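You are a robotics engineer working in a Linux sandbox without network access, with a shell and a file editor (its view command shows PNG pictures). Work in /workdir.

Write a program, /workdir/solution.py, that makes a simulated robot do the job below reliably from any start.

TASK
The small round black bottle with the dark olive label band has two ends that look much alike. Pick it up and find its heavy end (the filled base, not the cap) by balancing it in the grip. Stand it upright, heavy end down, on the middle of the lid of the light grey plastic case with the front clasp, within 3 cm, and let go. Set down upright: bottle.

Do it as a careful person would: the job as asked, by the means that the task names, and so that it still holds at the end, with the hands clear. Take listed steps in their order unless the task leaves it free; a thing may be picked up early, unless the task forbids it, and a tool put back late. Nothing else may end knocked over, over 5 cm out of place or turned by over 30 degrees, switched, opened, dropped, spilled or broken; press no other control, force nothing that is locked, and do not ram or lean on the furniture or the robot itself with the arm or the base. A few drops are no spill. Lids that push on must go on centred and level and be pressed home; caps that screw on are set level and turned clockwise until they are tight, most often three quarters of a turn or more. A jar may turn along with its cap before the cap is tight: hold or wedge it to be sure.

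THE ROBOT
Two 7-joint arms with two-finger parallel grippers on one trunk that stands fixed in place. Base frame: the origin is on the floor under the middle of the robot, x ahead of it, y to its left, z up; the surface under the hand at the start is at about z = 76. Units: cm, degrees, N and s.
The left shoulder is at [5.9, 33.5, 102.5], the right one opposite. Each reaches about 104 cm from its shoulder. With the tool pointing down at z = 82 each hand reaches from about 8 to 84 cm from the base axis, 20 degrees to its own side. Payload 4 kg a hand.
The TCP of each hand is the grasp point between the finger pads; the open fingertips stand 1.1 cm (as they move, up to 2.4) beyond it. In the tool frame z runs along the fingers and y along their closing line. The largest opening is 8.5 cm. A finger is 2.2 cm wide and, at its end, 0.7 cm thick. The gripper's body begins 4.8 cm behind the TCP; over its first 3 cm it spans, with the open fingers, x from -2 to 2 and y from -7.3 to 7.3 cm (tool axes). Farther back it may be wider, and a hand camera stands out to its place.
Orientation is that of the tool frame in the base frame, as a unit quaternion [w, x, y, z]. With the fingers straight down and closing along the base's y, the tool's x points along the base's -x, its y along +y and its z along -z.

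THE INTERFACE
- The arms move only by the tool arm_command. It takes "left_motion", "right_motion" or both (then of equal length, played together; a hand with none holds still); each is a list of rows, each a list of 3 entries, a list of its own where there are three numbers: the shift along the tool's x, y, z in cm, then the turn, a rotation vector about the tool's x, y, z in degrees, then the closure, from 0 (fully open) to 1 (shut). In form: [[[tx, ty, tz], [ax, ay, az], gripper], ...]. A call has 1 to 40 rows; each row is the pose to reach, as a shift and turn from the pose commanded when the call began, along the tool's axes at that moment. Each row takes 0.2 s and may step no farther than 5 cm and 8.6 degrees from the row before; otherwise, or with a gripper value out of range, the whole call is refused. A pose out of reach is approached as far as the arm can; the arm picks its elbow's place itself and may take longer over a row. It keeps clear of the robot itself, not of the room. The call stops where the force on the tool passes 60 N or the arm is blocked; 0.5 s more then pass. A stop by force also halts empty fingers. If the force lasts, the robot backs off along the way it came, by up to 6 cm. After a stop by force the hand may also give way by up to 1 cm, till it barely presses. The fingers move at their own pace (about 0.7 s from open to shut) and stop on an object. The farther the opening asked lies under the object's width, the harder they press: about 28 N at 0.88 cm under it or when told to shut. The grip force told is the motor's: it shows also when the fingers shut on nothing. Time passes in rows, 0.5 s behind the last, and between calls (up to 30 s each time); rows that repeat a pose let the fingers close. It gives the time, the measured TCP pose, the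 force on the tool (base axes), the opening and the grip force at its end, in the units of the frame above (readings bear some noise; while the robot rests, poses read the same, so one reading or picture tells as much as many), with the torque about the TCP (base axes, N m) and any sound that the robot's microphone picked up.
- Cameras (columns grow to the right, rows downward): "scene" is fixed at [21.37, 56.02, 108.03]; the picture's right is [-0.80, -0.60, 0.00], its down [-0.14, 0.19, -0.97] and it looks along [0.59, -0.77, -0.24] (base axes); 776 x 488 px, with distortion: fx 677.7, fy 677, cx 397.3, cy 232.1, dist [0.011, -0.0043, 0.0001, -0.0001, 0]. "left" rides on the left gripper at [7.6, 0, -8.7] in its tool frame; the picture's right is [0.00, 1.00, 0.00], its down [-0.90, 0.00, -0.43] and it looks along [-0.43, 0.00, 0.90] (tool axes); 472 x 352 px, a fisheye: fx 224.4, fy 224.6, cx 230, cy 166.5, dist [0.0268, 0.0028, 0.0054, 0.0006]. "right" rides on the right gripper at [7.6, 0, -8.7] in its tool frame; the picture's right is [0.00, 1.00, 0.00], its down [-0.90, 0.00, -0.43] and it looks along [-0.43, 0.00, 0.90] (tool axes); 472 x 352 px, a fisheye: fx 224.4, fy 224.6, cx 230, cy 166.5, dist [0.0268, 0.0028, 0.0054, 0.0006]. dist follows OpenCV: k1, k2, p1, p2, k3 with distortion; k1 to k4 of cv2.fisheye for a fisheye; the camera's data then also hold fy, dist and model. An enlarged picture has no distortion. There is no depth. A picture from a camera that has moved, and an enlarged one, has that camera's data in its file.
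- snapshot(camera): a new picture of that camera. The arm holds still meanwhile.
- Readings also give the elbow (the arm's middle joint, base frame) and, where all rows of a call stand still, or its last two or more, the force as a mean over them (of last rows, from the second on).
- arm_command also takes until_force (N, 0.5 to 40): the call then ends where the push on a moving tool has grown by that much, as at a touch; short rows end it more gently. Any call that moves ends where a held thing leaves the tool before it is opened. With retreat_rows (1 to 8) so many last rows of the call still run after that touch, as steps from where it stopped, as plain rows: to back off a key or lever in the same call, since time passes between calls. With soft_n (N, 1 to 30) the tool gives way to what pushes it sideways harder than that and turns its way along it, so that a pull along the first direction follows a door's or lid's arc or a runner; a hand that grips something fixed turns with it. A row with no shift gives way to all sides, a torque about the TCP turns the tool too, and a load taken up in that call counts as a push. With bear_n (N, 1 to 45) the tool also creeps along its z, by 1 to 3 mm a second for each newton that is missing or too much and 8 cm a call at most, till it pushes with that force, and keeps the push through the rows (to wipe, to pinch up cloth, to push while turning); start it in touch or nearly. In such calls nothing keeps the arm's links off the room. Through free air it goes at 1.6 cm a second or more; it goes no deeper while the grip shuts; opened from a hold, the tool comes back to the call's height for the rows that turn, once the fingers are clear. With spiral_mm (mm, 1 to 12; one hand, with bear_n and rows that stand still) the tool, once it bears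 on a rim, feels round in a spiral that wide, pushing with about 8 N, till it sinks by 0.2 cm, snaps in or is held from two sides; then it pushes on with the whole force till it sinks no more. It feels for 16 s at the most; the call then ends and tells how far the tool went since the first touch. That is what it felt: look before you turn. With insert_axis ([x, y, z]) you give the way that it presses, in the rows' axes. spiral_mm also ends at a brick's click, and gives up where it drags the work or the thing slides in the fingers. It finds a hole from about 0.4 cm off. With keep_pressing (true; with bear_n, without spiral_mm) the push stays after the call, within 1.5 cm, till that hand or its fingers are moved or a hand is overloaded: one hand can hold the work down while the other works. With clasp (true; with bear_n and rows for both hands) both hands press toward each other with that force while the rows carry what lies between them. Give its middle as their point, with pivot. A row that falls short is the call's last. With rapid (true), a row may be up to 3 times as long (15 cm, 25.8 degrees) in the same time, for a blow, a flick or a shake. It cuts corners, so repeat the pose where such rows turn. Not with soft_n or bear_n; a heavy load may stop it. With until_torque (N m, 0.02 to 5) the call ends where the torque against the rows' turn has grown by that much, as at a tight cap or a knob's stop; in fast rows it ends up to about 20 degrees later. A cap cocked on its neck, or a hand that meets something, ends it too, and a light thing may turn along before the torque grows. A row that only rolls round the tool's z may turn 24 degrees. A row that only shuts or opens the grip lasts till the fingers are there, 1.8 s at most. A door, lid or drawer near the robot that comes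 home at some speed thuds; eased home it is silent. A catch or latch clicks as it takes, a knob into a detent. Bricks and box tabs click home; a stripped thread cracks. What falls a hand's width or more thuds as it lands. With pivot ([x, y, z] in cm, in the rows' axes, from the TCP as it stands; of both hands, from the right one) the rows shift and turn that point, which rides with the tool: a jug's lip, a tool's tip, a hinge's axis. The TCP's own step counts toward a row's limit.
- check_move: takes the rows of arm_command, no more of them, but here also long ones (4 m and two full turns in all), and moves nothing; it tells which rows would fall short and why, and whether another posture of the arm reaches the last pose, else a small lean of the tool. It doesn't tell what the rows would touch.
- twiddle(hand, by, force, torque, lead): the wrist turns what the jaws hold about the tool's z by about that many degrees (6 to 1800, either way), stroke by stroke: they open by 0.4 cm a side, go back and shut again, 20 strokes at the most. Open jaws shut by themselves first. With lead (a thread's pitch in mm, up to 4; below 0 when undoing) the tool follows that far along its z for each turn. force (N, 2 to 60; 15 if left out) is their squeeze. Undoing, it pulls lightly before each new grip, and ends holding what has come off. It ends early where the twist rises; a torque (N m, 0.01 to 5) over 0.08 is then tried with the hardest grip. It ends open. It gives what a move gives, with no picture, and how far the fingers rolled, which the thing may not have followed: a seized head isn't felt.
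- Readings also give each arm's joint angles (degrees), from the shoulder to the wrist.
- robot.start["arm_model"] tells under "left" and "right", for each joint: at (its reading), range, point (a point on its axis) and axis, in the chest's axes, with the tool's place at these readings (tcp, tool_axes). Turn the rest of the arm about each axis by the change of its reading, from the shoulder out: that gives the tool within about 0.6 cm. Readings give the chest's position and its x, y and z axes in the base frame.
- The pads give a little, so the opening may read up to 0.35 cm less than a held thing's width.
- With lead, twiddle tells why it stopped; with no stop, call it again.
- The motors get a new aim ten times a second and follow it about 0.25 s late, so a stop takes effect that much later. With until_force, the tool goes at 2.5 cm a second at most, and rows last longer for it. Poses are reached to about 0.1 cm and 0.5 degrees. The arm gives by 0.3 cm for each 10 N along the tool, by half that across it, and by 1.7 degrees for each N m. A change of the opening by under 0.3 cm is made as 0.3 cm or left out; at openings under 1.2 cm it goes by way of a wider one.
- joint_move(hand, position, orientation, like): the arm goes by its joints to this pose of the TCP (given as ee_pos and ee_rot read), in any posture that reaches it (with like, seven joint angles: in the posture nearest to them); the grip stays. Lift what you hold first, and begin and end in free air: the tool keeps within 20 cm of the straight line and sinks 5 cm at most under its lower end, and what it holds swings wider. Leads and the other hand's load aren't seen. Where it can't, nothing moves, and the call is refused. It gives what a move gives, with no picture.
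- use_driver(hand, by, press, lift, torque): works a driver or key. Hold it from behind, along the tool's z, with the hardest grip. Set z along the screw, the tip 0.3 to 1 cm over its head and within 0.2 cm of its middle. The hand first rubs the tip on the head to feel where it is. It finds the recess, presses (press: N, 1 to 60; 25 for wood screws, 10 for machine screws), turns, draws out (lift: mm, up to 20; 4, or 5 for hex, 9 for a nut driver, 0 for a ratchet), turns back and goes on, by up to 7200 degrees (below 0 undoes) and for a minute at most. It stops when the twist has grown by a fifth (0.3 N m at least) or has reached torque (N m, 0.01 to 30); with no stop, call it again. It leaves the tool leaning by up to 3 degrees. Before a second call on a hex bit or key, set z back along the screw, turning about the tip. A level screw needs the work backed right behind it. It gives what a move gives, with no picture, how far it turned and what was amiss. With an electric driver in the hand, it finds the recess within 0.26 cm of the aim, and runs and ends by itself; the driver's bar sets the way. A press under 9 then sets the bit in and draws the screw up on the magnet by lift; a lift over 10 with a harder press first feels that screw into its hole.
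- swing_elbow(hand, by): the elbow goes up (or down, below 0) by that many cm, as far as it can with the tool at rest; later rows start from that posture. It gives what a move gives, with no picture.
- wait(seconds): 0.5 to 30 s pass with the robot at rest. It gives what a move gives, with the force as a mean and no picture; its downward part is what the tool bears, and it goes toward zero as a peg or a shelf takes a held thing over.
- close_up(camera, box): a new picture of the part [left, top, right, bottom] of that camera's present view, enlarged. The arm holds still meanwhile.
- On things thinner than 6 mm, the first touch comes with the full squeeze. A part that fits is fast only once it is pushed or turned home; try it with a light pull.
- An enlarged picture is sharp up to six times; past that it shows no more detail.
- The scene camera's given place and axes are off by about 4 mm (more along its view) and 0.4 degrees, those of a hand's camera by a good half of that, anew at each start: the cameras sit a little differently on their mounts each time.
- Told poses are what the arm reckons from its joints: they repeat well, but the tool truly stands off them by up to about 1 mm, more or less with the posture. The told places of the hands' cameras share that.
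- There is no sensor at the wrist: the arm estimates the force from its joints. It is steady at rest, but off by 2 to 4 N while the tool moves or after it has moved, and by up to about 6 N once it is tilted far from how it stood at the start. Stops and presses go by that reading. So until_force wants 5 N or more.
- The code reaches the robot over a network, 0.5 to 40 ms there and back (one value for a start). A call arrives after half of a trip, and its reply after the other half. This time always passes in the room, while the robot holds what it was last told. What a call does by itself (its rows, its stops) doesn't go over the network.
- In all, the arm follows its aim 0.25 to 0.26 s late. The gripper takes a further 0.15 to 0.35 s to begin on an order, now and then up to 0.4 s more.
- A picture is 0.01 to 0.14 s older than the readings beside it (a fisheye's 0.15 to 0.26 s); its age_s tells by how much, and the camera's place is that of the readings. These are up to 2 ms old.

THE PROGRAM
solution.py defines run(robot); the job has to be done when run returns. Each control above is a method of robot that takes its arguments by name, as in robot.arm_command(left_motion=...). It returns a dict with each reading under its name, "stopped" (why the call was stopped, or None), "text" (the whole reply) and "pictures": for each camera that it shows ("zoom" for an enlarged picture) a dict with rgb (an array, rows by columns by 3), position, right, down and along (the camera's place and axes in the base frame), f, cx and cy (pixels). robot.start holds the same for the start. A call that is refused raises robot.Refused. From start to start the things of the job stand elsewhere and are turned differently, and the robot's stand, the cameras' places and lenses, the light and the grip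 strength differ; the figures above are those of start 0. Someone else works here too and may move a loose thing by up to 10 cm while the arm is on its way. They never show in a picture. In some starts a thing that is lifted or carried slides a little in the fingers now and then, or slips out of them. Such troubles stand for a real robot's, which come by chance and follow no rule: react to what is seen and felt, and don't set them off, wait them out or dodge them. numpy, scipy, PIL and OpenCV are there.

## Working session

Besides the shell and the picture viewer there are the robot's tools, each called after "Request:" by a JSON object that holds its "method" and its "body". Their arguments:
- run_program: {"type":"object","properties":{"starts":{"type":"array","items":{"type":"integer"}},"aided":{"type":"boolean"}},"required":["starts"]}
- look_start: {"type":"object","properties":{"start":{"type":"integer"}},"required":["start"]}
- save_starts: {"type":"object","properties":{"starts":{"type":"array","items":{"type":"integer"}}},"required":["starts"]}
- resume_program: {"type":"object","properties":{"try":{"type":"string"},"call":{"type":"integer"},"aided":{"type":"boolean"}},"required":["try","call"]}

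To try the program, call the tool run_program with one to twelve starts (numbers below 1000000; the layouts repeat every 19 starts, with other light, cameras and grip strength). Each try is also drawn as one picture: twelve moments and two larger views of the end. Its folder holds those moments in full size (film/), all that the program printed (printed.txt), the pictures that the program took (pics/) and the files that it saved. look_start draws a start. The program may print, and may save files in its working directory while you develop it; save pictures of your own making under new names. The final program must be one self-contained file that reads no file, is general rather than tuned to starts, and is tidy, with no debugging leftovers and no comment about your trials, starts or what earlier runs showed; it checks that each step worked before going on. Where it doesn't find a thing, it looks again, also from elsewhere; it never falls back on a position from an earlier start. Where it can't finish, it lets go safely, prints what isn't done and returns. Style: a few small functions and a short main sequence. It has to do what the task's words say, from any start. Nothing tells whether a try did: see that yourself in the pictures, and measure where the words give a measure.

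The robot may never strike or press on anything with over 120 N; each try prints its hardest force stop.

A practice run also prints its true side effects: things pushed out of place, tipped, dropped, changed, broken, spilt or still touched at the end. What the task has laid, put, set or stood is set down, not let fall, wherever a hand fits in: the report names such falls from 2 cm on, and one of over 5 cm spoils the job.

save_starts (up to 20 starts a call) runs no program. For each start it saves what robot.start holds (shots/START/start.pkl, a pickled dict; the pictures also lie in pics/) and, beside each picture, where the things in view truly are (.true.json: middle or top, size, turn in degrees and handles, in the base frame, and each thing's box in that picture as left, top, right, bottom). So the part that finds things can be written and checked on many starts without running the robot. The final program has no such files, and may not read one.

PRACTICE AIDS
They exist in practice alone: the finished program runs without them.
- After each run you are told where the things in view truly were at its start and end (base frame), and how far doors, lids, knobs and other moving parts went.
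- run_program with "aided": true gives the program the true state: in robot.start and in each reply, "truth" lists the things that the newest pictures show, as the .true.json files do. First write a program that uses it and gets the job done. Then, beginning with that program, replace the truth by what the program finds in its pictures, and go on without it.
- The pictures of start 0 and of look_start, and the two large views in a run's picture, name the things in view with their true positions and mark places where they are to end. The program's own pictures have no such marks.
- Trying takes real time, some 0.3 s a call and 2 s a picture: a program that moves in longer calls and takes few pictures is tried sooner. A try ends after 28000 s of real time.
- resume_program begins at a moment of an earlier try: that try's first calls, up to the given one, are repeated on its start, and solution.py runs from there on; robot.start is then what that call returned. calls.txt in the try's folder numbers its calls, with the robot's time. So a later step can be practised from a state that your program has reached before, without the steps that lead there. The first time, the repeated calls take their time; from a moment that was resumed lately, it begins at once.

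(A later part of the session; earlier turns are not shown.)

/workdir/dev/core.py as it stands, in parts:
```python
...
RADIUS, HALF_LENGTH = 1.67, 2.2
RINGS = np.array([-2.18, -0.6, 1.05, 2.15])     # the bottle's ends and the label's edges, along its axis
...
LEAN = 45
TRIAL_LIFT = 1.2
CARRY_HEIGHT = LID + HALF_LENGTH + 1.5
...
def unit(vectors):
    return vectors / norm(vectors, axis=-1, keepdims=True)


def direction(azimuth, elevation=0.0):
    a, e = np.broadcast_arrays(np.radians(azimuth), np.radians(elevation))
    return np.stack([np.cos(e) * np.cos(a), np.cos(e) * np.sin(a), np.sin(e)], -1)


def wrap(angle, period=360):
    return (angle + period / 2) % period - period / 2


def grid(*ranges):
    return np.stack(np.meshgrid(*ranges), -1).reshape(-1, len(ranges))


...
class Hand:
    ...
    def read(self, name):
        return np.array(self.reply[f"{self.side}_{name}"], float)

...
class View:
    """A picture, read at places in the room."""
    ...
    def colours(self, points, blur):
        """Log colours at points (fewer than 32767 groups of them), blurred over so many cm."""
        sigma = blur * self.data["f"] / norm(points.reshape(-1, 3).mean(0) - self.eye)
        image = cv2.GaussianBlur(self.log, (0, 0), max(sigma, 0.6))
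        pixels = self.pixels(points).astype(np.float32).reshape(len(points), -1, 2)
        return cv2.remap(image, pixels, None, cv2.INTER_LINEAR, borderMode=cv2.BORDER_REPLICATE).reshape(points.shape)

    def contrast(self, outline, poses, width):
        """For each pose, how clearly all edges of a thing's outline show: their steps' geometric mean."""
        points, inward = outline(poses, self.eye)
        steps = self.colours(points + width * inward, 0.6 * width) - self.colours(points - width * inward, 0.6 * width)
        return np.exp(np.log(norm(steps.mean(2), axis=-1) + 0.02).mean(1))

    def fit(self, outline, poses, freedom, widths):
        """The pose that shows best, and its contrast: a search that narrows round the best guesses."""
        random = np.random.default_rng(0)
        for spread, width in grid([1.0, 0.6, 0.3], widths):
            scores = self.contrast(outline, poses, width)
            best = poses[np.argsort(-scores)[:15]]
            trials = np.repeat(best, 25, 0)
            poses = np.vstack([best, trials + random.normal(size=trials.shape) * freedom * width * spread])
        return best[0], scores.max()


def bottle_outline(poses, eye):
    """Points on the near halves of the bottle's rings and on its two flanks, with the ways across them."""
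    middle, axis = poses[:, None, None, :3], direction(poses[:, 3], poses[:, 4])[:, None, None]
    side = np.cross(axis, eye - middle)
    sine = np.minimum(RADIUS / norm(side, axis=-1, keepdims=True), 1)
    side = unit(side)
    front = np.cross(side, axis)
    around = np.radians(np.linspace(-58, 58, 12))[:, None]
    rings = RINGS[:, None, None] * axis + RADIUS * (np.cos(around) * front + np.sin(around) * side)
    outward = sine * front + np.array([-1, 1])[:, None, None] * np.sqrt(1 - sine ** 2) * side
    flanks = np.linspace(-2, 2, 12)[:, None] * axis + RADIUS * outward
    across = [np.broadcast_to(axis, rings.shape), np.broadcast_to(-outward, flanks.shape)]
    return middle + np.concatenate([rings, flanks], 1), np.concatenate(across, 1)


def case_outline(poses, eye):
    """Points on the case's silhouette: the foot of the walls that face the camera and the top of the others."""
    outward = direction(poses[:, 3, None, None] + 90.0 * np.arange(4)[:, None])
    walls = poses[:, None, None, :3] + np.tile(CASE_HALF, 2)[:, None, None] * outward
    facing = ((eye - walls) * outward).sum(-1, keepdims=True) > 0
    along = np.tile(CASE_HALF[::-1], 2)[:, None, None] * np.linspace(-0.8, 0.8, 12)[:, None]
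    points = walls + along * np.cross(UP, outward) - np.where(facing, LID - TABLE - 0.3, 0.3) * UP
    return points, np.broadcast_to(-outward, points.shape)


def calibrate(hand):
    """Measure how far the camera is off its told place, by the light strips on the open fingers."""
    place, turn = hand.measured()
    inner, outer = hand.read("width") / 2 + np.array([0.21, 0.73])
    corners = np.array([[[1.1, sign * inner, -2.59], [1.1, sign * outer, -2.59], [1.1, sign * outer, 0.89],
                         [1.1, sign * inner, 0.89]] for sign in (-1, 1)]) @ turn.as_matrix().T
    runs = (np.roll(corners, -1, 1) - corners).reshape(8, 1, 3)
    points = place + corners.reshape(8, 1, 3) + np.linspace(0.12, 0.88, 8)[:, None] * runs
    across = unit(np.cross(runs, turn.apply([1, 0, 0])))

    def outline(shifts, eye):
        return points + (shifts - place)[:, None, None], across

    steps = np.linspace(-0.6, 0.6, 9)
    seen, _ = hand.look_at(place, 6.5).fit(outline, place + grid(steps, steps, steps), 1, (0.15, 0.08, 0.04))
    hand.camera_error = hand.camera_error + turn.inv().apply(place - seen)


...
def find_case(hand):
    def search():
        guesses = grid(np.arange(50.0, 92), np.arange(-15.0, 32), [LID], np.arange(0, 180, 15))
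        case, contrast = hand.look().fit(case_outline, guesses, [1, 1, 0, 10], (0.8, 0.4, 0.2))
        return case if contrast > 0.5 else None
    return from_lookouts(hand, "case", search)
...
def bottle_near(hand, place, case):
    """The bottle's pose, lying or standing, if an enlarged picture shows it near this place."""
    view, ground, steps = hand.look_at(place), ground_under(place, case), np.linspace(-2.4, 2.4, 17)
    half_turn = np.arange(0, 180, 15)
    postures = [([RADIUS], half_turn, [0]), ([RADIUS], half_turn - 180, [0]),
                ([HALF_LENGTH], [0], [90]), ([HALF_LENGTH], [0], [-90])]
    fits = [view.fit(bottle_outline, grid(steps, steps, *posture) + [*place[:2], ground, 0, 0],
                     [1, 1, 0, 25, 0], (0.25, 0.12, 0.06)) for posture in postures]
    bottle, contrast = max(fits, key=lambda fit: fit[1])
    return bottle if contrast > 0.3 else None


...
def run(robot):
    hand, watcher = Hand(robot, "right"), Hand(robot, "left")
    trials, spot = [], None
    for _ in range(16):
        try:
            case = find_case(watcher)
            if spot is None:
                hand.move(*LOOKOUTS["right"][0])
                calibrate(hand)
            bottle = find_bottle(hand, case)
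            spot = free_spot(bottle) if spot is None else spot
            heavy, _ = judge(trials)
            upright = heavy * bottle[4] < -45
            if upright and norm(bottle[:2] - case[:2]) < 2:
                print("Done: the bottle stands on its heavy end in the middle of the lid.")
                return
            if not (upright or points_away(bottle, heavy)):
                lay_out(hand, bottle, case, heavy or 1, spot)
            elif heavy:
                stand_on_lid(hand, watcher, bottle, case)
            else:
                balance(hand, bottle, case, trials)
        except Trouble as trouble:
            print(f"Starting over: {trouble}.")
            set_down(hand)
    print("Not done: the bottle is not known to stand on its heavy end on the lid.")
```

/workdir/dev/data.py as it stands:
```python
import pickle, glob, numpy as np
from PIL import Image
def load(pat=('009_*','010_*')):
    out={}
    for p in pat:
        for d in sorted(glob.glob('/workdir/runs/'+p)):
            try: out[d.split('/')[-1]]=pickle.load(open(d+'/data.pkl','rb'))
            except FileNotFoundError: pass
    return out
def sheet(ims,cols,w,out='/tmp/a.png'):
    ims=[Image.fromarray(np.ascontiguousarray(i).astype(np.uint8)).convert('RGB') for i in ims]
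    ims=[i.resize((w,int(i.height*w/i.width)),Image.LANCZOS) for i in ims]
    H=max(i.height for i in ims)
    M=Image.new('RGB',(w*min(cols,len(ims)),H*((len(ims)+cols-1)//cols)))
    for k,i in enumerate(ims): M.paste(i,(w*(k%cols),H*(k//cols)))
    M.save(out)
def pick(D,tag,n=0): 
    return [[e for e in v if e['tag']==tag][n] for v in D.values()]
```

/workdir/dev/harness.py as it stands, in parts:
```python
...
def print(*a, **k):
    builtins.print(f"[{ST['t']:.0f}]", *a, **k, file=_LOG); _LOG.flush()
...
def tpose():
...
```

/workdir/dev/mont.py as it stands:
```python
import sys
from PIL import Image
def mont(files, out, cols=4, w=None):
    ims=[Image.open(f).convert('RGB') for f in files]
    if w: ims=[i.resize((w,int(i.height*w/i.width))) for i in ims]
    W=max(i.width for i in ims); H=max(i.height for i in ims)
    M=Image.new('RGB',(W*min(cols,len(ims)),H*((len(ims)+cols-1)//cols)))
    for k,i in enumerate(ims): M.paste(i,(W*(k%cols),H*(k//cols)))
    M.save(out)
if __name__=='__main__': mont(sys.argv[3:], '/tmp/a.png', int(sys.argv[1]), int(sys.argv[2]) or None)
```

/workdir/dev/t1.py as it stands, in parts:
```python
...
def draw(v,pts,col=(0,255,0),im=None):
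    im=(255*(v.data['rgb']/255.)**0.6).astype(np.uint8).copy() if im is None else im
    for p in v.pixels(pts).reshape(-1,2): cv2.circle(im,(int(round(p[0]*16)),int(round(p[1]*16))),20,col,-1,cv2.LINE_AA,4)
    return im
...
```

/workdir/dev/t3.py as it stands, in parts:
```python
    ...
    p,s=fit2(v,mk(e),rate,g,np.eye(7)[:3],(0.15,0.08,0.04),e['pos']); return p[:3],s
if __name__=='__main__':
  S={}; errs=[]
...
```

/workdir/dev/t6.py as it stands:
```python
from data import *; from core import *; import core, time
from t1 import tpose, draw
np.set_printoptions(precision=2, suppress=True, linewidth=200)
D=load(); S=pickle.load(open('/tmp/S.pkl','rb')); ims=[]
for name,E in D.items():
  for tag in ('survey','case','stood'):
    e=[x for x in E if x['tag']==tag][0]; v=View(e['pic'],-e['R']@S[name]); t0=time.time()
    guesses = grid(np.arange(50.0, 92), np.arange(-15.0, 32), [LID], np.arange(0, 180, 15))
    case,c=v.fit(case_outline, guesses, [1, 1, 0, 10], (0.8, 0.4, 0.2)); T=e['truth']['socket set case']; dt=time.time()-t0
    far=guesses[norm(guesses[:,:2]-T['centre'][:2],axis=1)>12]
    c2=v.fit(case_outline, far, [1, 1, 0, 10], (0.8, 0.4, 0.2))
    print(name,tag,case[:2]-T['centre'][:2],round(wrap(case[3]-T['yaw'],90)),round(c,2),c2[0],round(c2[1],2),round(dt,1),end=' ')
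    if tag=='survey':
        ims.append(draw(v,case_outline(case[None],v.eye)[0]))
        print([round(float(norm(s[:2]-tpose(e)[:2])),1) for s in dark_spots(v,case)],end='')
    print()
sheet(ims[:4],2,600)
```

View /tmp/a.png

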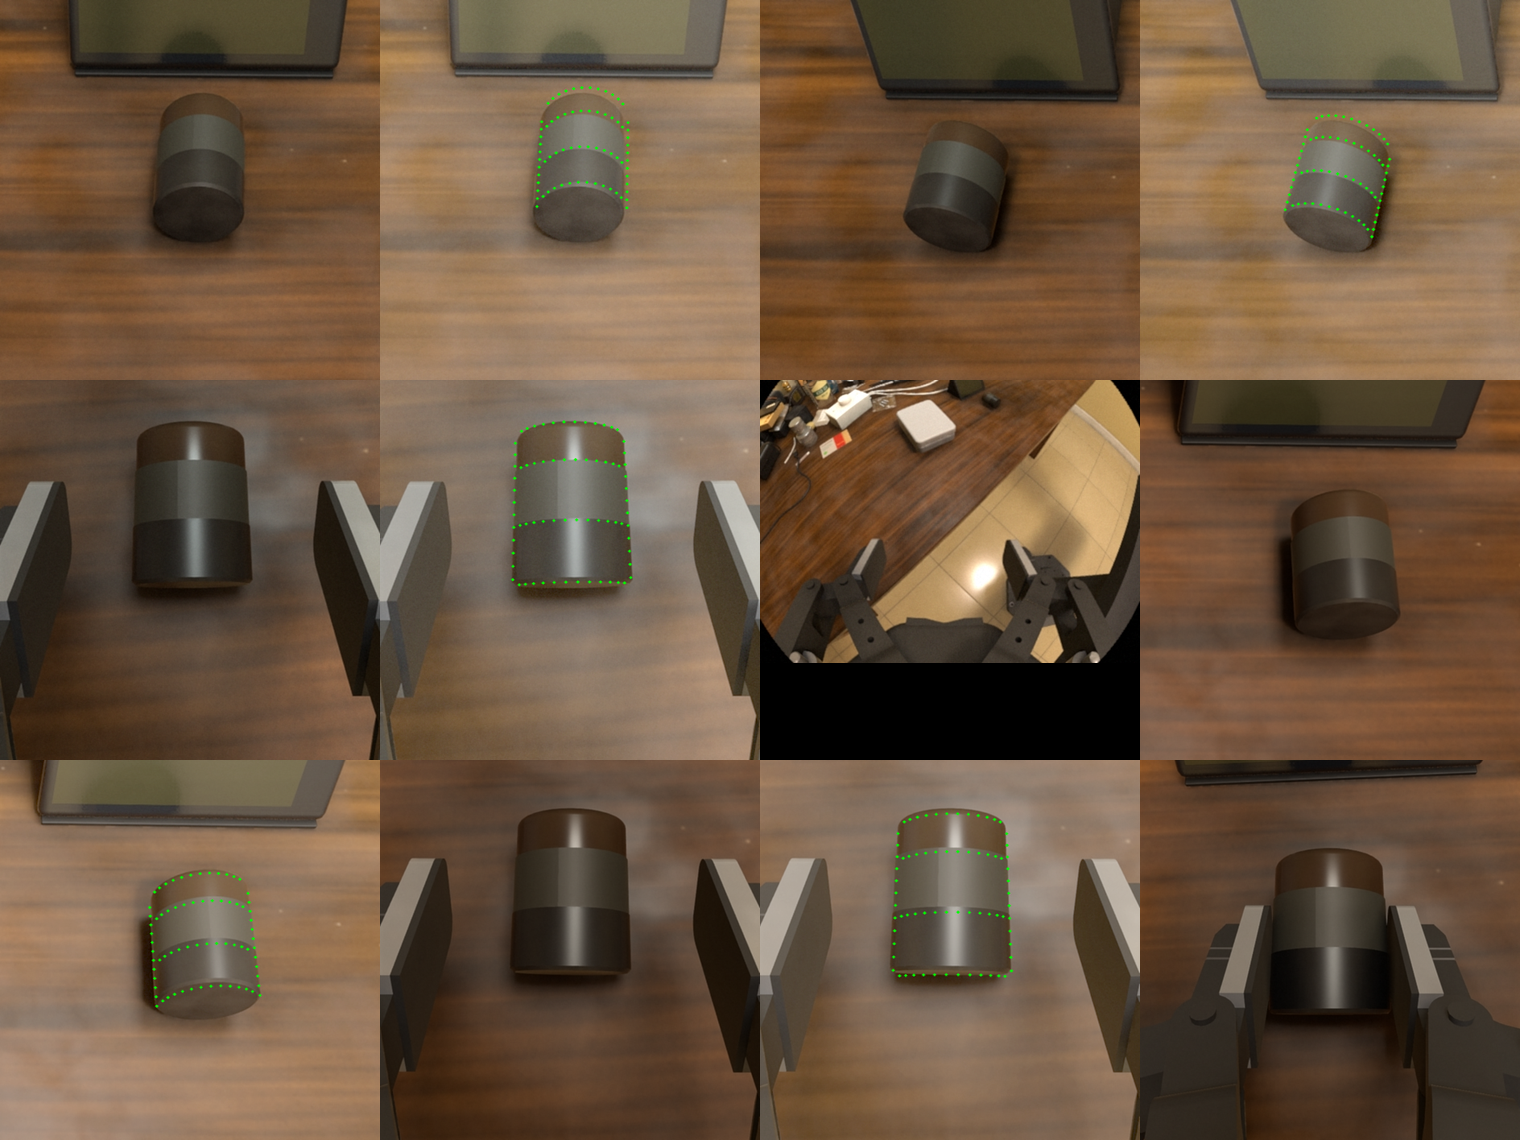

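```bash
cd /workdir/dev; python - <<'E'
s=open('core.py').read()
old=s[s.index("def bottle_outline"):s.index("def case_outline")]
new='''def bottle_outline(poses, eye):
    """Points on the bottle's ends, its label's edges and its flanks, and the ways into the bottle or label there."""
    middle, axis = poses[:, None, None, :3], direction(poses[:, 3], poses[:, 4])[:, None, None]
    side = np.cross(axis, eye - middle)
    sine = np.minimum(RADIUS / norm(side, axis=-1, keepdims=True), 1)
    side = unit(side)
    front = np.cross(side, axis)
    rings, around = RINGS[:, None, None], np.radians(np.linspace(-58, 58, 12))[:, None]
    face_shows = (abs(rings) > 2) & (((eye - middle) * axis).sum(-1, keepdims=True) / rings > 1)
    arcs = rings * axis + RADIUS * (np.where(face_shows, -1, 1) * np.cos(around) * front + np.sin(around) * side)
    outward = sine * front + np.array([-1, 1])[:, None, None] * np.sqrt(1 - sine ** 2) * side
    flanks = np.linspace(-2, 2, 12)[:, None] * axis + RADIUS * outward
    inward = [np.broadcast_to(-np.sign(rings) * axis, arcs.shape), np.broadcast_to(-outward, flanks.shape)]
    return middle + np.concatenate([arcs, flanks], 1), np.concatenate(inward, 1)


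'''
s=s.replace(old,new)
s=s.replace('''        points, inward = outline(poses, self.eye)
''','''        points, inward = outline(poses, self.eye)
        sight = unit(points - self.eye)
        inward = unit(inward - sight * (inward * sight).sum(-1, keepdims=True))
''')
open('core.py','w').write(s)
E
cat > ds.py <<'E'
from data import *; from core import *; from t1 import draw, tpose
np.set_printoptions(precision=2, suppress=True, linewidth=200)
def old(tags):
    D=load(); S=pickle.load(open('/tmp/S.pkl','rb'))
    return [(name+':'+e['tag'],View(e['pic'],-e['R']@S[name]),tpose(e)) for name,E in D.items() for e in E if e['tag'] in tags]
def new(pats,good=True,dedupe=True):
    out=[]
    for name,E in load(pats).items():
        seen=set()
        for e in E:
            if e['tag']!='near' or e['tpose'] is None: continue
            if (norm(e['at'][:2]-e['tpose'][:2])<3.5)!=good: continue
            k=(*np.round(e['place']/3),*np.round(e['at'][:2]/3),*np.round(e['tpose'][3:]/20))
            if k in seen and dedupe: continue
            seen.add(k); out.append((name+(':far' if e['place'][2]>90 else ':near'),View(e['pic'],e['err']),e['tpose'],e['at'],e['case']))
    return out
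def steps(v,pose,w):
    points,inward=bottle_outline(pose[None],v.eye); sight=unit(points-v.eye)
    inward = unit(inward - sight * (inward * sight).sum(-1, keepdims=True))
    return (v.colours(points+w*inward,.6*w)-v.colours(points-w*inward,.6*w)).mean(2)[0]
E
cat > t9.py <<'E'
from ds import *
for tag in ('hover','near','regrip','pinch'):
    A=np.array([steps(v,t,0.15) for _,v,t in old([tag])]); print(tag,A.mean(0).ravel()); print('   sd',A.std(0).ravel())
for n,v,t,*_ in new(['013_*']):
    if 'far' in n: print(n,steps(v,t,0.2).ravel())
E
python t9.py
```

```text
hover [ 0.06  0.1   0.09  0.21  0.24  0.23  0.02  0.17  0.31 -0.4  -0.53 -0.74 -0.43 -0.46 -0.57 -0.59 -0.67 -0.84]
   sd [0.06 0.09 0.11 0.03 0.03 0.03 0.01 0.02 0.03 0.03 0.04 0.05 0.05 0.07 0.09 0.06 0.07 0.09]
near [ 0.    0.13  0.24  0.24  0.27  0.27  0.    0.16  0.3  -0.4  -0.53 -0.74 -0.41 -0.42 -0.51 -0.53 -0.61 -0.79]
   sd [0.09 0.12 0.15 0.02 0.03 0.03 0.   0.01 0.02 0.03 0.04 0.05 0.06 0.08 0.11 0.05 0.07 0.09]
regrip [-0.32 -0.2  -0.12  0.35  0.4   0.41  0.18  0.36  0.5  -0.51 -0.64 -0.85 -0.52 -0.53 -0.62 -0.31 -0.32 -0.42]
   sd [0.05 0.08 0.13 0.05 0.05 0.04 0.03 0.04 0.05 0.07 0.08 0.1  0.05 0.05 0.07 0.06 0.08 0.1 ]
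pinch [ 0.02  0.15  0.19  0.4   0.43  0.42  0.13  0.3   0.44 -0.44 -0.54 -0.72 -0.36 -0.35 -0.34 -0.29 -0.25 -0.21]
   sd [0.35 0.35 0.34 0.09 0.08 0.06 0.13 0.13 0.12 0.23 0.25 0.26 0.16 0.17 0.2  0.17 0.18 0.2 ]
013_start32:far [-0.34 -0.25 -0.14  0.21  0.25  0.24 -0.01  0.16  0.29 -0.09 -0.08 -0.12 -0.34 -0.2  -0.08 -0.32 -0.18 -0.01]
013_start32:far [-0.46 -0.39 -0.31  0.25  0.3   0.29  0.01  0.18  0.33 -0.15 -0.11 -0.11 -0.43 -0.25 -0.1   0.2   0.38  0.54]
013_start35:far [-0.41 -0.37 -0.33  0.13  0.16  0.15  0.02  0.17  0.3  -0.19 -0.22 -0.31  0.36  0.45  0.39 -0.41 -0.23 -0.1 ]
```

```bash
cd /workdir/dev; python - <<'E'
s=open('core.py').read()
old=s[s.index("    def contrast(self"):s.index("def bottle_outline")]
new='''    def contrast(self, outline, poses, width):
        """For each pose, how clearly all edges of a thing's outline show: the geometric mean of their steps."""
        points, inward, tints = outline(poses, self.eye)
        sight = unit(points - self.eye)
        across = width * unit(inward - sight * (inward * sight).sum(-1, keepdims=True))
        steps = (self.colours(points + across, 0.6 * width) - self.colours(points - across, 0.6 * width)).mean(2)
        strength = np.where(np.any(tints, -1), (steps * tints).sum(-1), norm(steps, axis=-1))
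        return np.exp(np.log(np.tanh(np.maximum(strength, 0)) + 0.02).mean(1))

    def fit(self, outline, poses, freedom, widths):
        """The pose that shows best, and its contrast: a search that narrows round the best guesses."""
        random = np.random.default_rng(0)
        for spread, width in grid([1.0, 0.6, 0.3], widths):
            scores = self.contrast(outline, poses, width)
            best = poses[np.argsort(-scores)[:15]]
            guesses = np.repeat(best, 25, 0)
            poses = np.vstack([best, guesses + random.normal(size=guesses.shape) * freedom * width * spread])
        return best[0], scores.max()


# An outline gives, for each pose, points along a thing's edges, the ways inward from them, and for each edge
# the tint (red, green, blue) that grows that way; ANY stands for a step of any colour.
ANY = [0, 0, 0]


'''
s=s.replace(old,new)
s=s.replace('''    return middle + np.concatenate([arcs, flanks], 1), np.concatenate(inward, 1)
''','''    tints = [ANY, [2, 0, 0], [-2, 0, 2], ANY, ANY, ANY]
    return middle + np.concatenate([arcs, flanks], 1), np.concatenate(inward, 1), tints
''')
s=s.replace("return points, np.broadcast_to(-outward, points.shape)","return points, -outward, [0, 0, 1]")
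s=s.replace("return points + (shifts - place)[:, None, None], across","return points + (shifts - place)[:, None, None], across, ANY")
open('core.py','w').write(s)
E
sed -i 's/points,inward=bottle_outline/points,inward,_=bottle_outline/' ds.py
cat > t10.py <<'E'
from ds import *; import core, time
class H:
    def __init__(s,v): s.v=v
    def look_at(s,p): return s.v
F=[]; _f=View.fit
def f(s,*a): o=_f(s,*a); F.append(o); return o
View.fit=f
def test(v,at,case=np.array([0,0,80,0.])):
    F.clear(); core.bottle_near(H(v),np.array(at),case); return list(F)
def report(name,fits,t):
    k=int(np.argmax([x[1] for x in fits])); p=fits[k][0]; sc=np.sort([x[1] for x in fits])[::-1]
    return np.r_[(p-t)[:2],wrap(p[3]-t[3]) if abs(t[4])<45 else 0,p[4]-t[4],sc[:2]]
if __name__=='__main__':
    rng=np.random.default_rng(1)
    for tag in ('hover','near','regrip','pinch'):
        A=np.array([report(n,test(v,t[:3]+np.r_[rng.normal(size=2)*.7,0]),t) for n,v,t in old([tag])[::2 if tag!='pinch' else 3]])
        print(tag,'maxerr',abs(A[:,:4]).max(0),'best',A[:,4].min().round(2),A[:,4].mean().round(2),'second',A[:,5].max().round(2))
    for n,v,t,at,case in new(['013_*']): t0=time.time(); print(n,report(n,test(v,at,case),t),round(time.time()-t0,1))
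    print(np.array([max(x[1] for x in test(v,at,case)) for n,v,t,at,case in new(['013_*'],False)]))
E
python t10.py
```

```text
hover maxerr [0.1  0.12 0.82 1.  ] best 0.52 0.58 second 0.62
near maxerr [0.08 0.12 0.66 1.  ] best 0.51 0.58 second 0.61
regrip maxerr [0.07 0.07 1.24 1.  ] best 0.57 0.6 second 0.62
pinch maxerr [0.11 0.34 2.46 1.  ] best 0.41 0.55 second 0.69
013_start32:far [-0.18  0.09 -1.28  1.    0.32  0.32] 0.8
013_start32:far [-0.17 -0.03  0.33  1.    0.41  0.41] 0.7
013_start32:near [ 0.03 -0.02 -0.51  1.    0.63  0.63] 0.8
013_start35:far [ 0.18  0.01 -0.04  1.    0.45  0.45] 0.7
013_start35:near [ 0.15  0.04 -0.49  1.    0.67  0.67] 0.8
013_start35:near [ 0.13  0.03 -0.84  1.    0.66  0.66] 0.7
013_start35:near [ 0.13  0.06 -0.55  1.    0.67  0.67] 0.7
013_start35:near [ 0.13  0.05 -0.48  1.    0.57  0.57] 0.7
013_start35:near [ 0.14  0.02 -0.39  1.    0.68  0.68] 0.7
013_start35:near [0.11 0.01 0.26 1.   0.55 0.55] 0.8
013_start35:near [0.08 0.04 0.08 1.   0.65 0.65] 0.9
013_start35:near [0.08 0.15 0.55 1.   0.46 0.46] 0.9
[0.16 0.15 0.21 0.26 0.29 0.24 0.24]
```

```bash
cd /workdir/dev; python - <<'E'
s=open('core.py').read()
s=s.replace('''    half_turn = np.arange(0, 180, 15)
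    postures = [([RADIUS], half_turn, [0]), ([RADIUS], half_turn - 180, [0]),
                ([HALF_LENGTH], [0], [90]), ([HALF_LENGTH], [0], [-90])]
''','''    postures = [([RADIUS], np.arange(0, 360, 15), [0]), ([HALF_LENGTH], [0], [90]), ([HALF_LENGTH], [0], [-90])]
''')
s=s.replace('''        steps = (self.colours(points + across, 0.6 * width) - self.colours(points - across, 0.6 * width)).mean(2)
        strength = np.where(np.any(tints, -1), (steps * tints).sum(-1), norm(steps, axis=-1))
        return np.exp(np.log(np.tanh(np.maximum(strength, 0)) + 0.02).mean(1))
''','''        steps = self.colours(points + across, 0.6 * width) - self.colours(points - across, 0.6 * width)
        thirds = np.stack([part.mean(2) for part in np.split(steps, 3, axis=2)])
        strength = np.where(np.any(tints, -1), (thirds * tints).sum(-1), norm(thirds, axis=-1))
        return np.exp(np.log(np.tanh(np.maximum(strength, 0)) + 0.02).mean((0, 2)))
''')
s=s.replace("np.linspace(0.12, 0.88, 8)[:, None] * runs","np.linspace(0.12, 0.88, 9)[:, None] * runs")
open('core.py','w').write(s)
E
python t10.py; python t6.py | grep -v survey | cut -c1-110; cat > t11.py <<'E'
from t10 import *
ims=[]
for n,v,t,at,case in new(['013_*'],False):
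    p,s=max(test(v,at,case),key=lambda x:x[1]); ims.append(draw(v,bottle_outline(p[None],v.eye)[0]))
sheet(ims,4,300)
E
python t11.py
```

```text
hover maxerr [0.1  0.13 0.89 1.  ] best 0.51 0.56 second 0.16
near maxerr [0.08 0.11 0.76 1.  ] best 0.54 0.57 second 0.23
regrip maxerr [0.06 0.07 0.36 1.  ] best 0.57 0.58 second 0.23
pinch maxerr [ 0.51  0.15 88.74  1.  ] best 0.27 0.55 second 0.28
013_start32:far [-0.18  0.1  -0.84  1.    0.31  0.14] 0.5
013_start32:far [-0.15 -0.04 -0.91  1.    0.38  0.14] 0.5
013_start32:near [ 0.02 -0.02 -0.6   1.    0.61  0.18] 0.5
013_start35:far [ 0.18 -0.01 -1.74  1.    0.43  0.12] 0.5
013_start35:near [ 0.15  0.03 -0.49  1.    0.65  0.2 ] 0.5
013_start35:near [ 0.14  0.03 -0.61  1.    0.64  0.2 ] 0.5
013_start35:near [ 0.12  0.05 -0.67  1.    0.65  0.19] 0.5
013_start35:near [ 0.12  0.04 -0.53  1.    0.59  0.17] 0.6
013_start35:near [ 0.14  0.03 -0.16  1.    0.62  0.24] 0.6
013_start35:near [ 0.1  -0.01 -0.28  1.    0.59  0.16] 0.6
013_start35:near [0.08 0.03 0.12 1.   0.61 0.2 ] 0.6
013_start35:near [0.1  0.17 0.47 1.   0.48 0.17] 0.5
[0.13 0.11 0.16 0.19 0.16 0.15 0.17]
009_start0 case [ 0.16 -0.08] 0 0.66 [89.77 30.45 80.   -8.81] 0.22 0.6 
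009_start0 stood [ 0.2  -0.17] -1 0.56 [ 93.02  29.36  80.   109.15] 0.23 0.6 
009_start13 case [0.04 0.09] 0 0.59 [ 91.71  30.62  80.   125.72] 0.21 0.6 
009_start13 stood [0.09 0.13] 0 0.5 [ 58.38   8.67  80.   128.87] 0.11 0.7 
010_start21 case [ 0.18 -0.1 ] 0 0.71 [89.33 21.78 80.   69.35] 0.21 0.6 
010_start21 stood [0.19 0.01] 1 0.62 [ 89.97  20.76  80.   107.68] 0.26 0.6 
010_start23 case [ 0.23 -0.17] 0 0.74 [90.01 18.33 80.   19.52] 0.28 0.6 
010_start23 stood [ 0.2  -0.22] 0 0.69 [ 93.48  18.15  80.   105.5 ] 0.18 0.7 
010_start24 case [0.   0.12] 1 0.67 [93.46 31.68 80.   76.31] 0.21 0.6 
010_start24 stood [0.06 0.05] 0 0.66 [83.86 24.72 80.   36.22] 0.17 0.6 
010_start25 case [ 0.22 -0.03] -2 0.58 [88.7  21.75 80.   73.24] 0.26 0.5 
010_start25 stood [0.22 0.06] 0 0.59 [87.26 -9.02 80.   61.01] 0.27 0.6 
010_start26 case [-0.03 -0.14] 0 0.77 [84.37 27.18 80.    9.52] 0.15 0.6 
010_start26 stood [ 0.15 -0.06] 0 0.62 [ 92.74  18.06  80.   100.08] 0.38 0.6 
010_start27 case [ 0.2  -0.04] 0 0.59 [89.8  26.2  80.    0.99] 0.23 0.6 
010_start27 stood [1.21 0.62] -35 0.18 [ 91.91  26.08  80.   107.69] 0.23 0.6 
010_start28 case [-0.01 -0.15] 0 0.73 [88.51 21.75 80.   72.96] 0.28 0.6 
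010_start28 stood [ 0.06 -0.06] 2 0.67 [ 90.56  20.57  80.   107.38] 0.17 0.6 
010_start29 case [ 0.04 -0.03] 0 0.61 [89.51 24.78 80.   21.35] 0.17 0.6 
010_start29 stood [ 0.08 -0.02] -1 0.56 [ 91.69  24.04  80.   107.94] 0.24 0.6 
010_start30 case [ 0.21 -0.04] -1 0.57 [59.78  1.79 80.   65.04] 0.14 0.6 
010_start30 stood [0.56 0.43] 36 0.18 [ 57.54   4.05  80.   121.73] 0.12 0.6 
010_start31 case [ 0.04 -0.01] 3 0.61 [89.54 30.7  80.   -3.4 ] 0.27 0.6 
010_start31 stood [ 0.06 -0.13] 0 0.61 [ 92.07  29.71  80.   107.49] 0.24 0.6 
```

View /tmp/a.png

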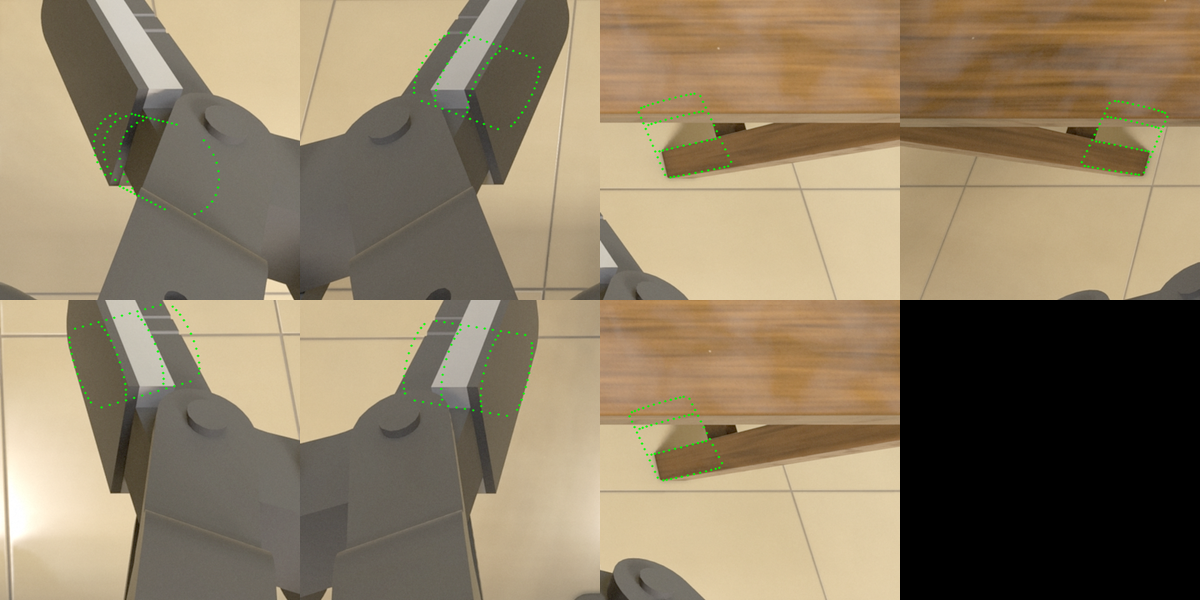

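```bash
cd /workdir/dev; sed -i 's/return bottle if contrast > 0.3 else None/return bottle if contrast > 0.24 else None/; s/return case if contrast > 0.5 else None/return case if contrast > 0.4 else None/; s/for _ in range(16):/for _ in range(ROUNDS):/; s/^TRIAL_LIFT = 1.2/TRIAL_LIFT = 1.2\nROUNDS = 16/' core.py; (cat core.py harness.py; echo "ROUNDS = 5") > ../solution.py
cat > lg.sh <<'E'
#!/bin/bash
# brief log
for d in "$@"; do echo "== $d"; grep -v -E "sq 0|near .*\] err \[" $d/log.txt | cut -c1-170; done
E
chmod +x lg.sh
```

```text
(no output)
```

Request:
{"method": "run_program", "body": {"starts": [32,35], "aided": true}}

```text
start 32: the program ran to its end; ended at 279 s after 298 calls; force stops 0; side effects: socket set case was pushed out of place; picture: runs/014_start32/film.png
truly, at the start (base frame, cm): flux bottle middle [73.1, -6.6, 77.6], turned -93.0 degrees; socket set case middle [76.8, 13.5, 78.0], turned -14.0 degrees; flux bottle cap middle [71.5, -6.5, 77.7], turned -93.0 degrees; desk display middle [82.0, -7.0, 81.0], turned -91.0 degrees; loyalty card middle [92.4, 31.4, 76.0], turned -101.0 degrees
truly, at the end (base frame, cm): flux bottle middle [71.3, 23.2, 78.0], turned 59.0 degrees; socket set case middle [88.2, 25.2, 78.0], turned -39.0 degrees; flux bottle cap middle [71.3, 23.2, 79.6], turned 59.0 degrees; screw bag middle [94.5, 13.9, 76.5], its own corners [[89.8, 12.5, 76.5], [95.9, 9.2, 76.4], [99.0, 15.1, 76.6], [93.1, 18.3, 76.6]], 100% lying open; white dimmer knob middle [99.2, 22.6, 81.4], turned to 0.0 degrees (shut 0.0, open 300.0); loyalty card middle [94.0, 33.0, 76.0], turned -102.0 degrees; mounting screw middle [95.2, 12.8, 76.3], turned 18.0 degrees; white dimmer middle [99.2, 22.6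, 79.3], turned -82.0 degrees; white metal box middle [99.3, 21.8, 78.0], turned -82.0 degrees; narrow screw tin lid middle [101.7, 36.6, 83.4], turned -90.0 degrees; wide screw tin lid middle [101.0, 36.5, 79.6], turned -90.0 degrees; plastic vial middle [96.3, 40.8, 76.4], turned -86.0 degrees; narrow screw tin middle [101.7, 36.6, 81.8], turned -90.0 degrees; wide screw tin middle [101.0, 36.5, 77.9], turned -90.0 degrees; desk display middle [82.0, -7.0, 81.0], turned -91.0 degrees; balm jar lid middle [104.8, 34.2, 78.0], turned -90.0 degrees
truly, parts that move: wire stripper handle turns from 0 (shut) to 18 (open) degrees: 0 at the start, 0 to 0 on the way, 0 at the end; spinner wheel turns from 0 (shut) to 360 (open) degrees: -0 at the start, -0 to -0 on the way, -0 at the end; near clamp screw turns from 720 (shut) to 0 (open) degrees: 0 at the start, 0 to 0 on the way, 0 at the end; clamp strap slides from 2 (shut) to 0 (open) mm: 0.1 at the start, 0.1 to 0.1 on the way, 0.1 at the end; white dimmer knob turns from 0 (shut) to 300 (open) degrees: 0 at the start, 0 to 0 on the way, 0 at the end; second plate screw turns from 1080 (shut) to 0 (open) degrees: 1080 at the start, 1080 to 1080 on the way, 1080 at the end; far clamp screw turns from 720 (shut) to 0 (open) degrees: 0 at the start, 0 to 0 on the way, 0 at the end; first plate screw turns from 1080 (shut) to 0 (open) degrees: 1080 at the start, 1080 to 1080 on the way, 1080 at the end

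start 35: the program ran to its end; ended at 236 s after 305 calls; force stops 0; side effects: none; picture: runs/014_start35/film.png
truly, at the start (base frame, cm): flux bottle middle [63.1, -16.6, 77.6], turned -93.0 degrees; socket set case middle [68.6, 4.4, 78.0], turned -81.0 degrees; flux bottle cap middle [61.5, -16.5, 77.7], turned -93.0 degrees; desk display middle [72.0, -17.0, 81.0], turned -91.0 degrees; loyalty card middle [82.4, 21.4, 76.0], turned -101.0 degrees; mounting screw middle [84.3, 4.7, 76.3], turned 6.0 degrees; white dimmer knob middle [89.2, 12.6, 81.4], turned to 0.0 degrees (shut 0.0, open 300.0); screw bag middle [84.5, 3.9, 76.5], its own corners [[79.8, 2.5, 76.5], [85.9, -0.8, 76.4], [89.0, 5.1, 76.5], [83.1, 8.3, 76.6]], 100% lying open; mounting screw middle [84.7, 3.7, 76.3], turned 13.0 degrees; white dimmer middle [89.2, 12.6, 79.3], turned -82.0 degrees; mounting screw middle [85.2, 2.8, 76.2], turned 18.0 degrees; white metal box middle [89.3, 11.8, 78.0], turned -82.0 degrees; near clamp screw middle [89.0, 5.8, 78.7], turned to 0.0 degrees (shut 720.0, open 0.0); narrow screw tin lid middle [91.7, 26.6, 83.4], turned -90.0 degrees; plastic vial middle [86.3, 30.8, 76.4], turned -86.0 degrees
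truly, at the end (base frame, cm): flux bottle middle [69.1, 2.9, 82.0], turned 113.0 degrees; socket set case middle [68.6, 4.4, 78.0], turned -81.0 degrees; black patch cable middle [78.3, 44.1, 76.3]; flux bottle cap middle [69.1, 2.9, 83.6], turned 113.0 degrees; loyalty card middle [82.4, 21.4, 76.0], turned -101.0 degrees; desk display middle [72.0, -17.0, 81.0], turned -91.0 degrees; plastic vial middle [86.3, 30.8, 76.4], turned -86.0 degrees; narrow screw tin lid middle [91.7, 26.6, 83.4], turned -90.0 degrees; wide screw tin lid middle [91.0, 26.5, 79.6], turned -90.0 degrees; second plate screw middle [88.6, 16.7, 80.6], turned to 1080.0 degrees (shut 1080.0, open 0.0); narrow screw tin middle [91.7, 26.6, 81.8], turned -90.0 degrees; wide screw tin middle [91.0, 26.5, 77.9], turned -90.0 degrees; patch cable plug middle [91.1, 32.0, 76.3], turned 86.0 degrees; white dimmer knob middle [89.2, 12.6, 81.4], turned to 0.0 degrees (shut 0.0, open 300.0); white dimmer middle [89.2, 12.6, 79.3], turned -82.0 degrees
truly, parts that move: white dimmer knob turns from 0 (shut) to 300 (open) degrees: 0 at the start, 0 to 0 on the way, 0 at the end; near clamp screw turns from 720 (shut) to 0 (open) degrees: 0 at the start, 0 to 0 on the way, 0 at the end; wire stripper handle turns from 0 (shut) to 18 (open) degrees: 0 at the start, 0 to 0 on the way, 0 at the end; second plate screw turns from 1080 (shut) to 0 (open) degrees: 1080 at the start, 1080 to 1080 on the way, 1080 at the end; clamp strap slides from 2 (shut) to 0 (open) mm: 0.1 at the start, 0.1 to 0.1 on the way, 0.1 at the end; far clamp screw turns from 720 (shut) to 0 (open) degrees: 0 at the start, 0 to 0 on the way, 0 at the end; first plate screw turns from 1080 (shut) to 0 (open) degrees: 1080 at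 the start, 1080 to 1080 on the way, 1080 at the end
```

```bash
cd /workdir; dev/lg.sh runs/014_* | head -90; grep -h "near" runs/014_*/log.txt | tail -3
```

```text
== runs/014_start32
[9]    case [ 77.21  13.15  80.   165.76] err [ 0.41 -0.35] [0.58]
[18]    calib [0.32 0.04 0.18] 0.5096835687471825
[19] >> balance
[36]    LIFT lever -1.23 swing -24.0 slide 0.2 true -18 dz 0.62
[36] Pinched -1.2 cm from the middle with 2.5 N: swung by -24 degrees.
[57]    LIFT lever 1.19 swing 0.0 slide 0.2 true 0 dz 1.15
[57] Pinched +1.2 cm from the middle with 3.0 N: swung by +0 degrees.
[70]    LIFT lever -1.08 swing -12.0 slide 0.3 true -9 dz 1.01
[70] Pinched -1.1 cm from the middle with 2.2 N: swung by -12 degrees.
[92]    LIFT lever 1.37 swing 0.0 slide 0.1 true 0 dz 1.20
[92] Pinched +1.4 cm from the middle with 3.6 N: swung by +0 degrees.
[104]    LIFT lever -0.93 swing -19.5 slide 0.2 true -14 dz 0.91
[104] Pinched -0.9 cm from the middle with 1.9 N: swung by -20 degrees.
[127]    LIFT lever 1.40 swing 0.0 slide 0.0 true 0 dz 1.20
[127] Pinched +1.4 cm from the middle with 3.4 N: swung by +0 degrees.
[131]    case [ 77.22  13.23  80.   166.51] err [ 0.42 -0.27] [0.57]
[135] >> stand_on_lid
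[158]    case [ 77.66  14.87  80.   153.92] err [ 0.46 -0.23] [0.71]
[162]    case [ 82.98  19.57  80.   141.05] err [ 0.48 -0.13] [0.58]
[168]    case [ 88.07  24.31  80.   143.42] err [ 0.57 -0.39] [0.39 0.59]
[168]    check: right hand would fall short: row 1, 2, 3, 4, 5 (row 1: joint 4 at its end (1 is at the shoulder); short by 0.7 cm and 0.0 degrees; no clear posture reache
[168] Starting over: a move ended early (the pose is out of reach).
[168] >> set_down
[176]    stopped: stopped in row 8 (right hand): the force on the tool changed by as much as was asked; the commanded pose now lies on the row's line, as far along as the
[178]    stopped: stopped in row 8 (right hand): the force on the tool changed by as much as was asked; the commanded pose now lies on the row's line, as far along as the
[186]    case [ 88.04  24.36  80.   143.86] err [ 0.54 -0.34] [0.38 0.57]
[194] >> stand_on_lid
[208]    stopped: stopped in row 3 (right hand): the held thing left the tool; the commanded pose is now the measured one [80.1, 18.89, 84.77]
[208] Starting over: a move ended early (stopped in row 3 (right hand): the held thing left the tool; the commanded pose is now the measured one).
[208] >> set_down
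[215]    case [ 88.69  24.98  80.   141.43] err [ 0.49 -0.22] [0.39 0.5 ]
[219] >> stand_on_lid
[239]    case [ 88.69  24.97  80.   144.27] err [ 0.49 -0.23] [0.21 0.41]
[239]    check: right hand would fall short: row 1, 2, 3, 4, 5 (row 1: joint 4 at its end (1 is at the shoulder); short by 1.0 cm and 0.0 degrees; no clear posture reache
[239] Starting over: a move ended early (the pose is out of reach).
[239] >> set_down
[244]    stopped: stopped in row 18 (right hand): the force on the tool changed by as much as was asked; the commanded pose now lies on the row's line, as far along as th
[246]    stopped: stopped in row 6 (right hand): the force on the tool changed by as much as was asked; the commanded pose now lies on the row's line, as far along as the
[250]    case [ 88.71  25.2   80.   142.7 ] err [0.51 0.  ] [0.43]
[255] >> stand_on_lid
[276]    stopped: stopped in row 6 (right hand): the held thing left the tool; the commanded pose is now the measured one [75.13, 22.35, 84.65]
[276] Starting over: a move ended early (stopped in row 6 (right hand): the held thing left the tool; the commanded pose is now the measured one).
[276] >> set_down
[279] Not done: the bottle is not known to stand on its heavy end on the lid.
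== runs/014_start35
[15] Starting over: the case is not to be seen.
[15] >> set_down
[22]    case [69.15  2.77 80.   99.1 ] err [ 0.55 -1.63] [0.38 0.4 ]
[31]    calib [ 0.1  -0.15 -0.85] 0.7535768921611063
[32] >> balance
[48]    LIFT lever -1.41 swing -13.5 slide 0.3 true -17 dz 0.52
[48] Pinched -1.4 cm from the middle with 2.4 N: swung by -14 degrees.
[74]    LIFT lever 1.11 swing -1.5 slide 0.0 true 0 dz 1.15
[74] Pinched +1.1 cm from the middle with 2.3 N: swung by -2 degrees.
[96]    LIFT lever -1.20 swing -13.5 slide 0.5 true -16 dz 0.54
[96] Pinched -1.2 cm from the middle with 2.5 N: swung by -14 degrees.
[127]    LIFT lever 1.17 swing 1.5 slide 0.0 true 0 dz 1.15
[127] Pinched +1.2 cm from the middle with 2.2 N: swung by +2 degrees.
[139]    LIFT lever -1.36 swing -13.5 slide 0.5 true -17 dz 0.52
[139] Pinched -1.4 cm from the middle with 2.1 N: swung by -14 degrees.
[144]    case [ 69.24   3.4   80.   100.75] err [ 0.64 -1.  ] [0.44]
[147] >> stand_on_lid
[172]    case [ 69.16   2.96  80.   100.62] err [ 0.56 -1.44] [0.39 0.42]
[176]    case [ 90.58  12.25  80.   100.57] err [21.98  7.85] [0.41]
[176]    check: right hand would fall short: row 12, 13 (row 12: joint 4 at its end (1 is at the shoulder); short by 1.0 cm and 0.0 degrees; no clear posture reaches the 
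[176] Starting over: a move ended early (the pose is out of reach).
[176] >> set_down
[179]    stopped: stopped in row 9 (right hand): the force on the tool changed by as much as was asked; the commanded pose now lies on the row's line, as far along as the
[181]    stopped: stopped in row 6 (right hand): the force on the tool changed by as much as was asked; the commanded pose now lies on the row's line, as far along as the
[185]    case [ 90.72  12.21  80.   100.47] err [22.12  7.81] [0.41]
[193]    near [73.5  4.5] -> None err None truth [  69.1    2.9   82.2 -157.   -90. ] [0.15 0.1  0.13]
[193]    near [ 46.5 -12.5] -> None err None truth [  69.1    2.9   82.2 -157.   -90. ] [0.14 0.1  0.12]
[193]    near [46.5  4.5] -> None err None truth [  69.1    2.9   82.2 -157.   -90. ] [0.12 0.07 0.11]
[193]    near [89.  22.5] -> None err None truth [  69.1    2.9   82.2 -157.   -90. ] [0.15 0.13 0.13]
[193]    near [87.  5.] -> None err None truth [  69.1    2.9   82.2 -157.   -90. ] [0.24 0.14 0.16]
[198]    near [73.   8.5] -> None err None truth [  69.1    2.9   82.2 -157.   -90. ] [0.14 0.09 0.14]
[198]    near [42.5 -4. ] -> None err None truth [  69.1    2.9   82.2 -157.   -90. ] [0.13 0.08 0.1 ]
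[198]    near [ 49.5 -30.5] -> None err None truth [  69.1    2.9   82.2 -157.   -90. ] [0.15 0.1  0.14]
[198]    near [ 50.5 -14. ] -> None err None truth [  69.1    2.9   82.2 -157.   -90. ] [0.15 0.09 0.12]
[198] >> stand_on_lid
[206] Starting over: the bottle is no longer where it was.
[206] >> set_down
[211]    case [ 90.7   12.23  80.   100.62] err [22.1   7.83] [0.44]
[215]    near [73.5  4.5] -> None err None truth [  69.1    2.9   82.2 -157.   -90. ] [0.15 0.1  0.14]
[215]    near [ 46.5 -12.5] -> None err None truth [  69.1    2.9   82.2 -157.   -90. ] [0.15 0.1  0.13]
[215]    near [46.5  4. ] -> None err None truth [  69.1    2.9   82.2 -157.   -90. ] [0.12 0.07 0.1 ]
[215]    near [89.  22.5] -> None err None truth [  69.1    2.9   82.2 -157.   -90. ] [0.15 0.08 0.14]
[215]    near [87.   4.5] -> None err None truth [  69.1    2.9   82.2 -157.   -90. ] [0.23 0.15 0.16]
[220]    near [73.   8.5] -> None err None truth [  69.1    2.9   82.2 -157.   -90. ] [0.14 0.09 0.14]
[231]    near [89.  22.5] -> None err None truth [  69.1    2.9   82.2 -157.   -90. ] [0.16 0.12 0.12]
[231]    near [72.   4.5] -> None err None truth [  69.1    2.9   82.2 -157.   -90. ] [0.13 0.11 0.16]
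[231]    near [87.   4.5] -> None err None truth [  69.1    2.9   82.2 -157.   -90. ] [0.23 0.17 0.16]
```

```bash
cd /workdir/dev; cat > t12.py <<'E'
from ds import *
ims=[]
for name,E in load(['014_*']).items():
    L=[e for e in E if e['tag']=='case']
    for e in (L[2:5] if '32' in name else L[0:4]):
        v=View(e['pic'],0); ims.append(draw(v,case_outline(e['out'][None],v.eye)[0])[0:200,100:380])
    if '35' in name:
        e=[e for e in E if e['tag']=='pads'][0]; ims.append(e['pic']['rgb'][60:400])
sheet(ims,4,420)
E
python t12.py; ls ../runs/014_start32/film; python mont.py 3 560 ../runs/014_start32/film/0[678]*; cp /tmp/a.png /tmp/b.png; python t12.py
```

```text
00_0s.png
01_19s.png
02_41s.png
03_57s.png
04_73s.png
05_90s.png
06_114s.png
07_135s.png
08_162s.png
09_193s.png
10_244s.png
11_279s.png
```

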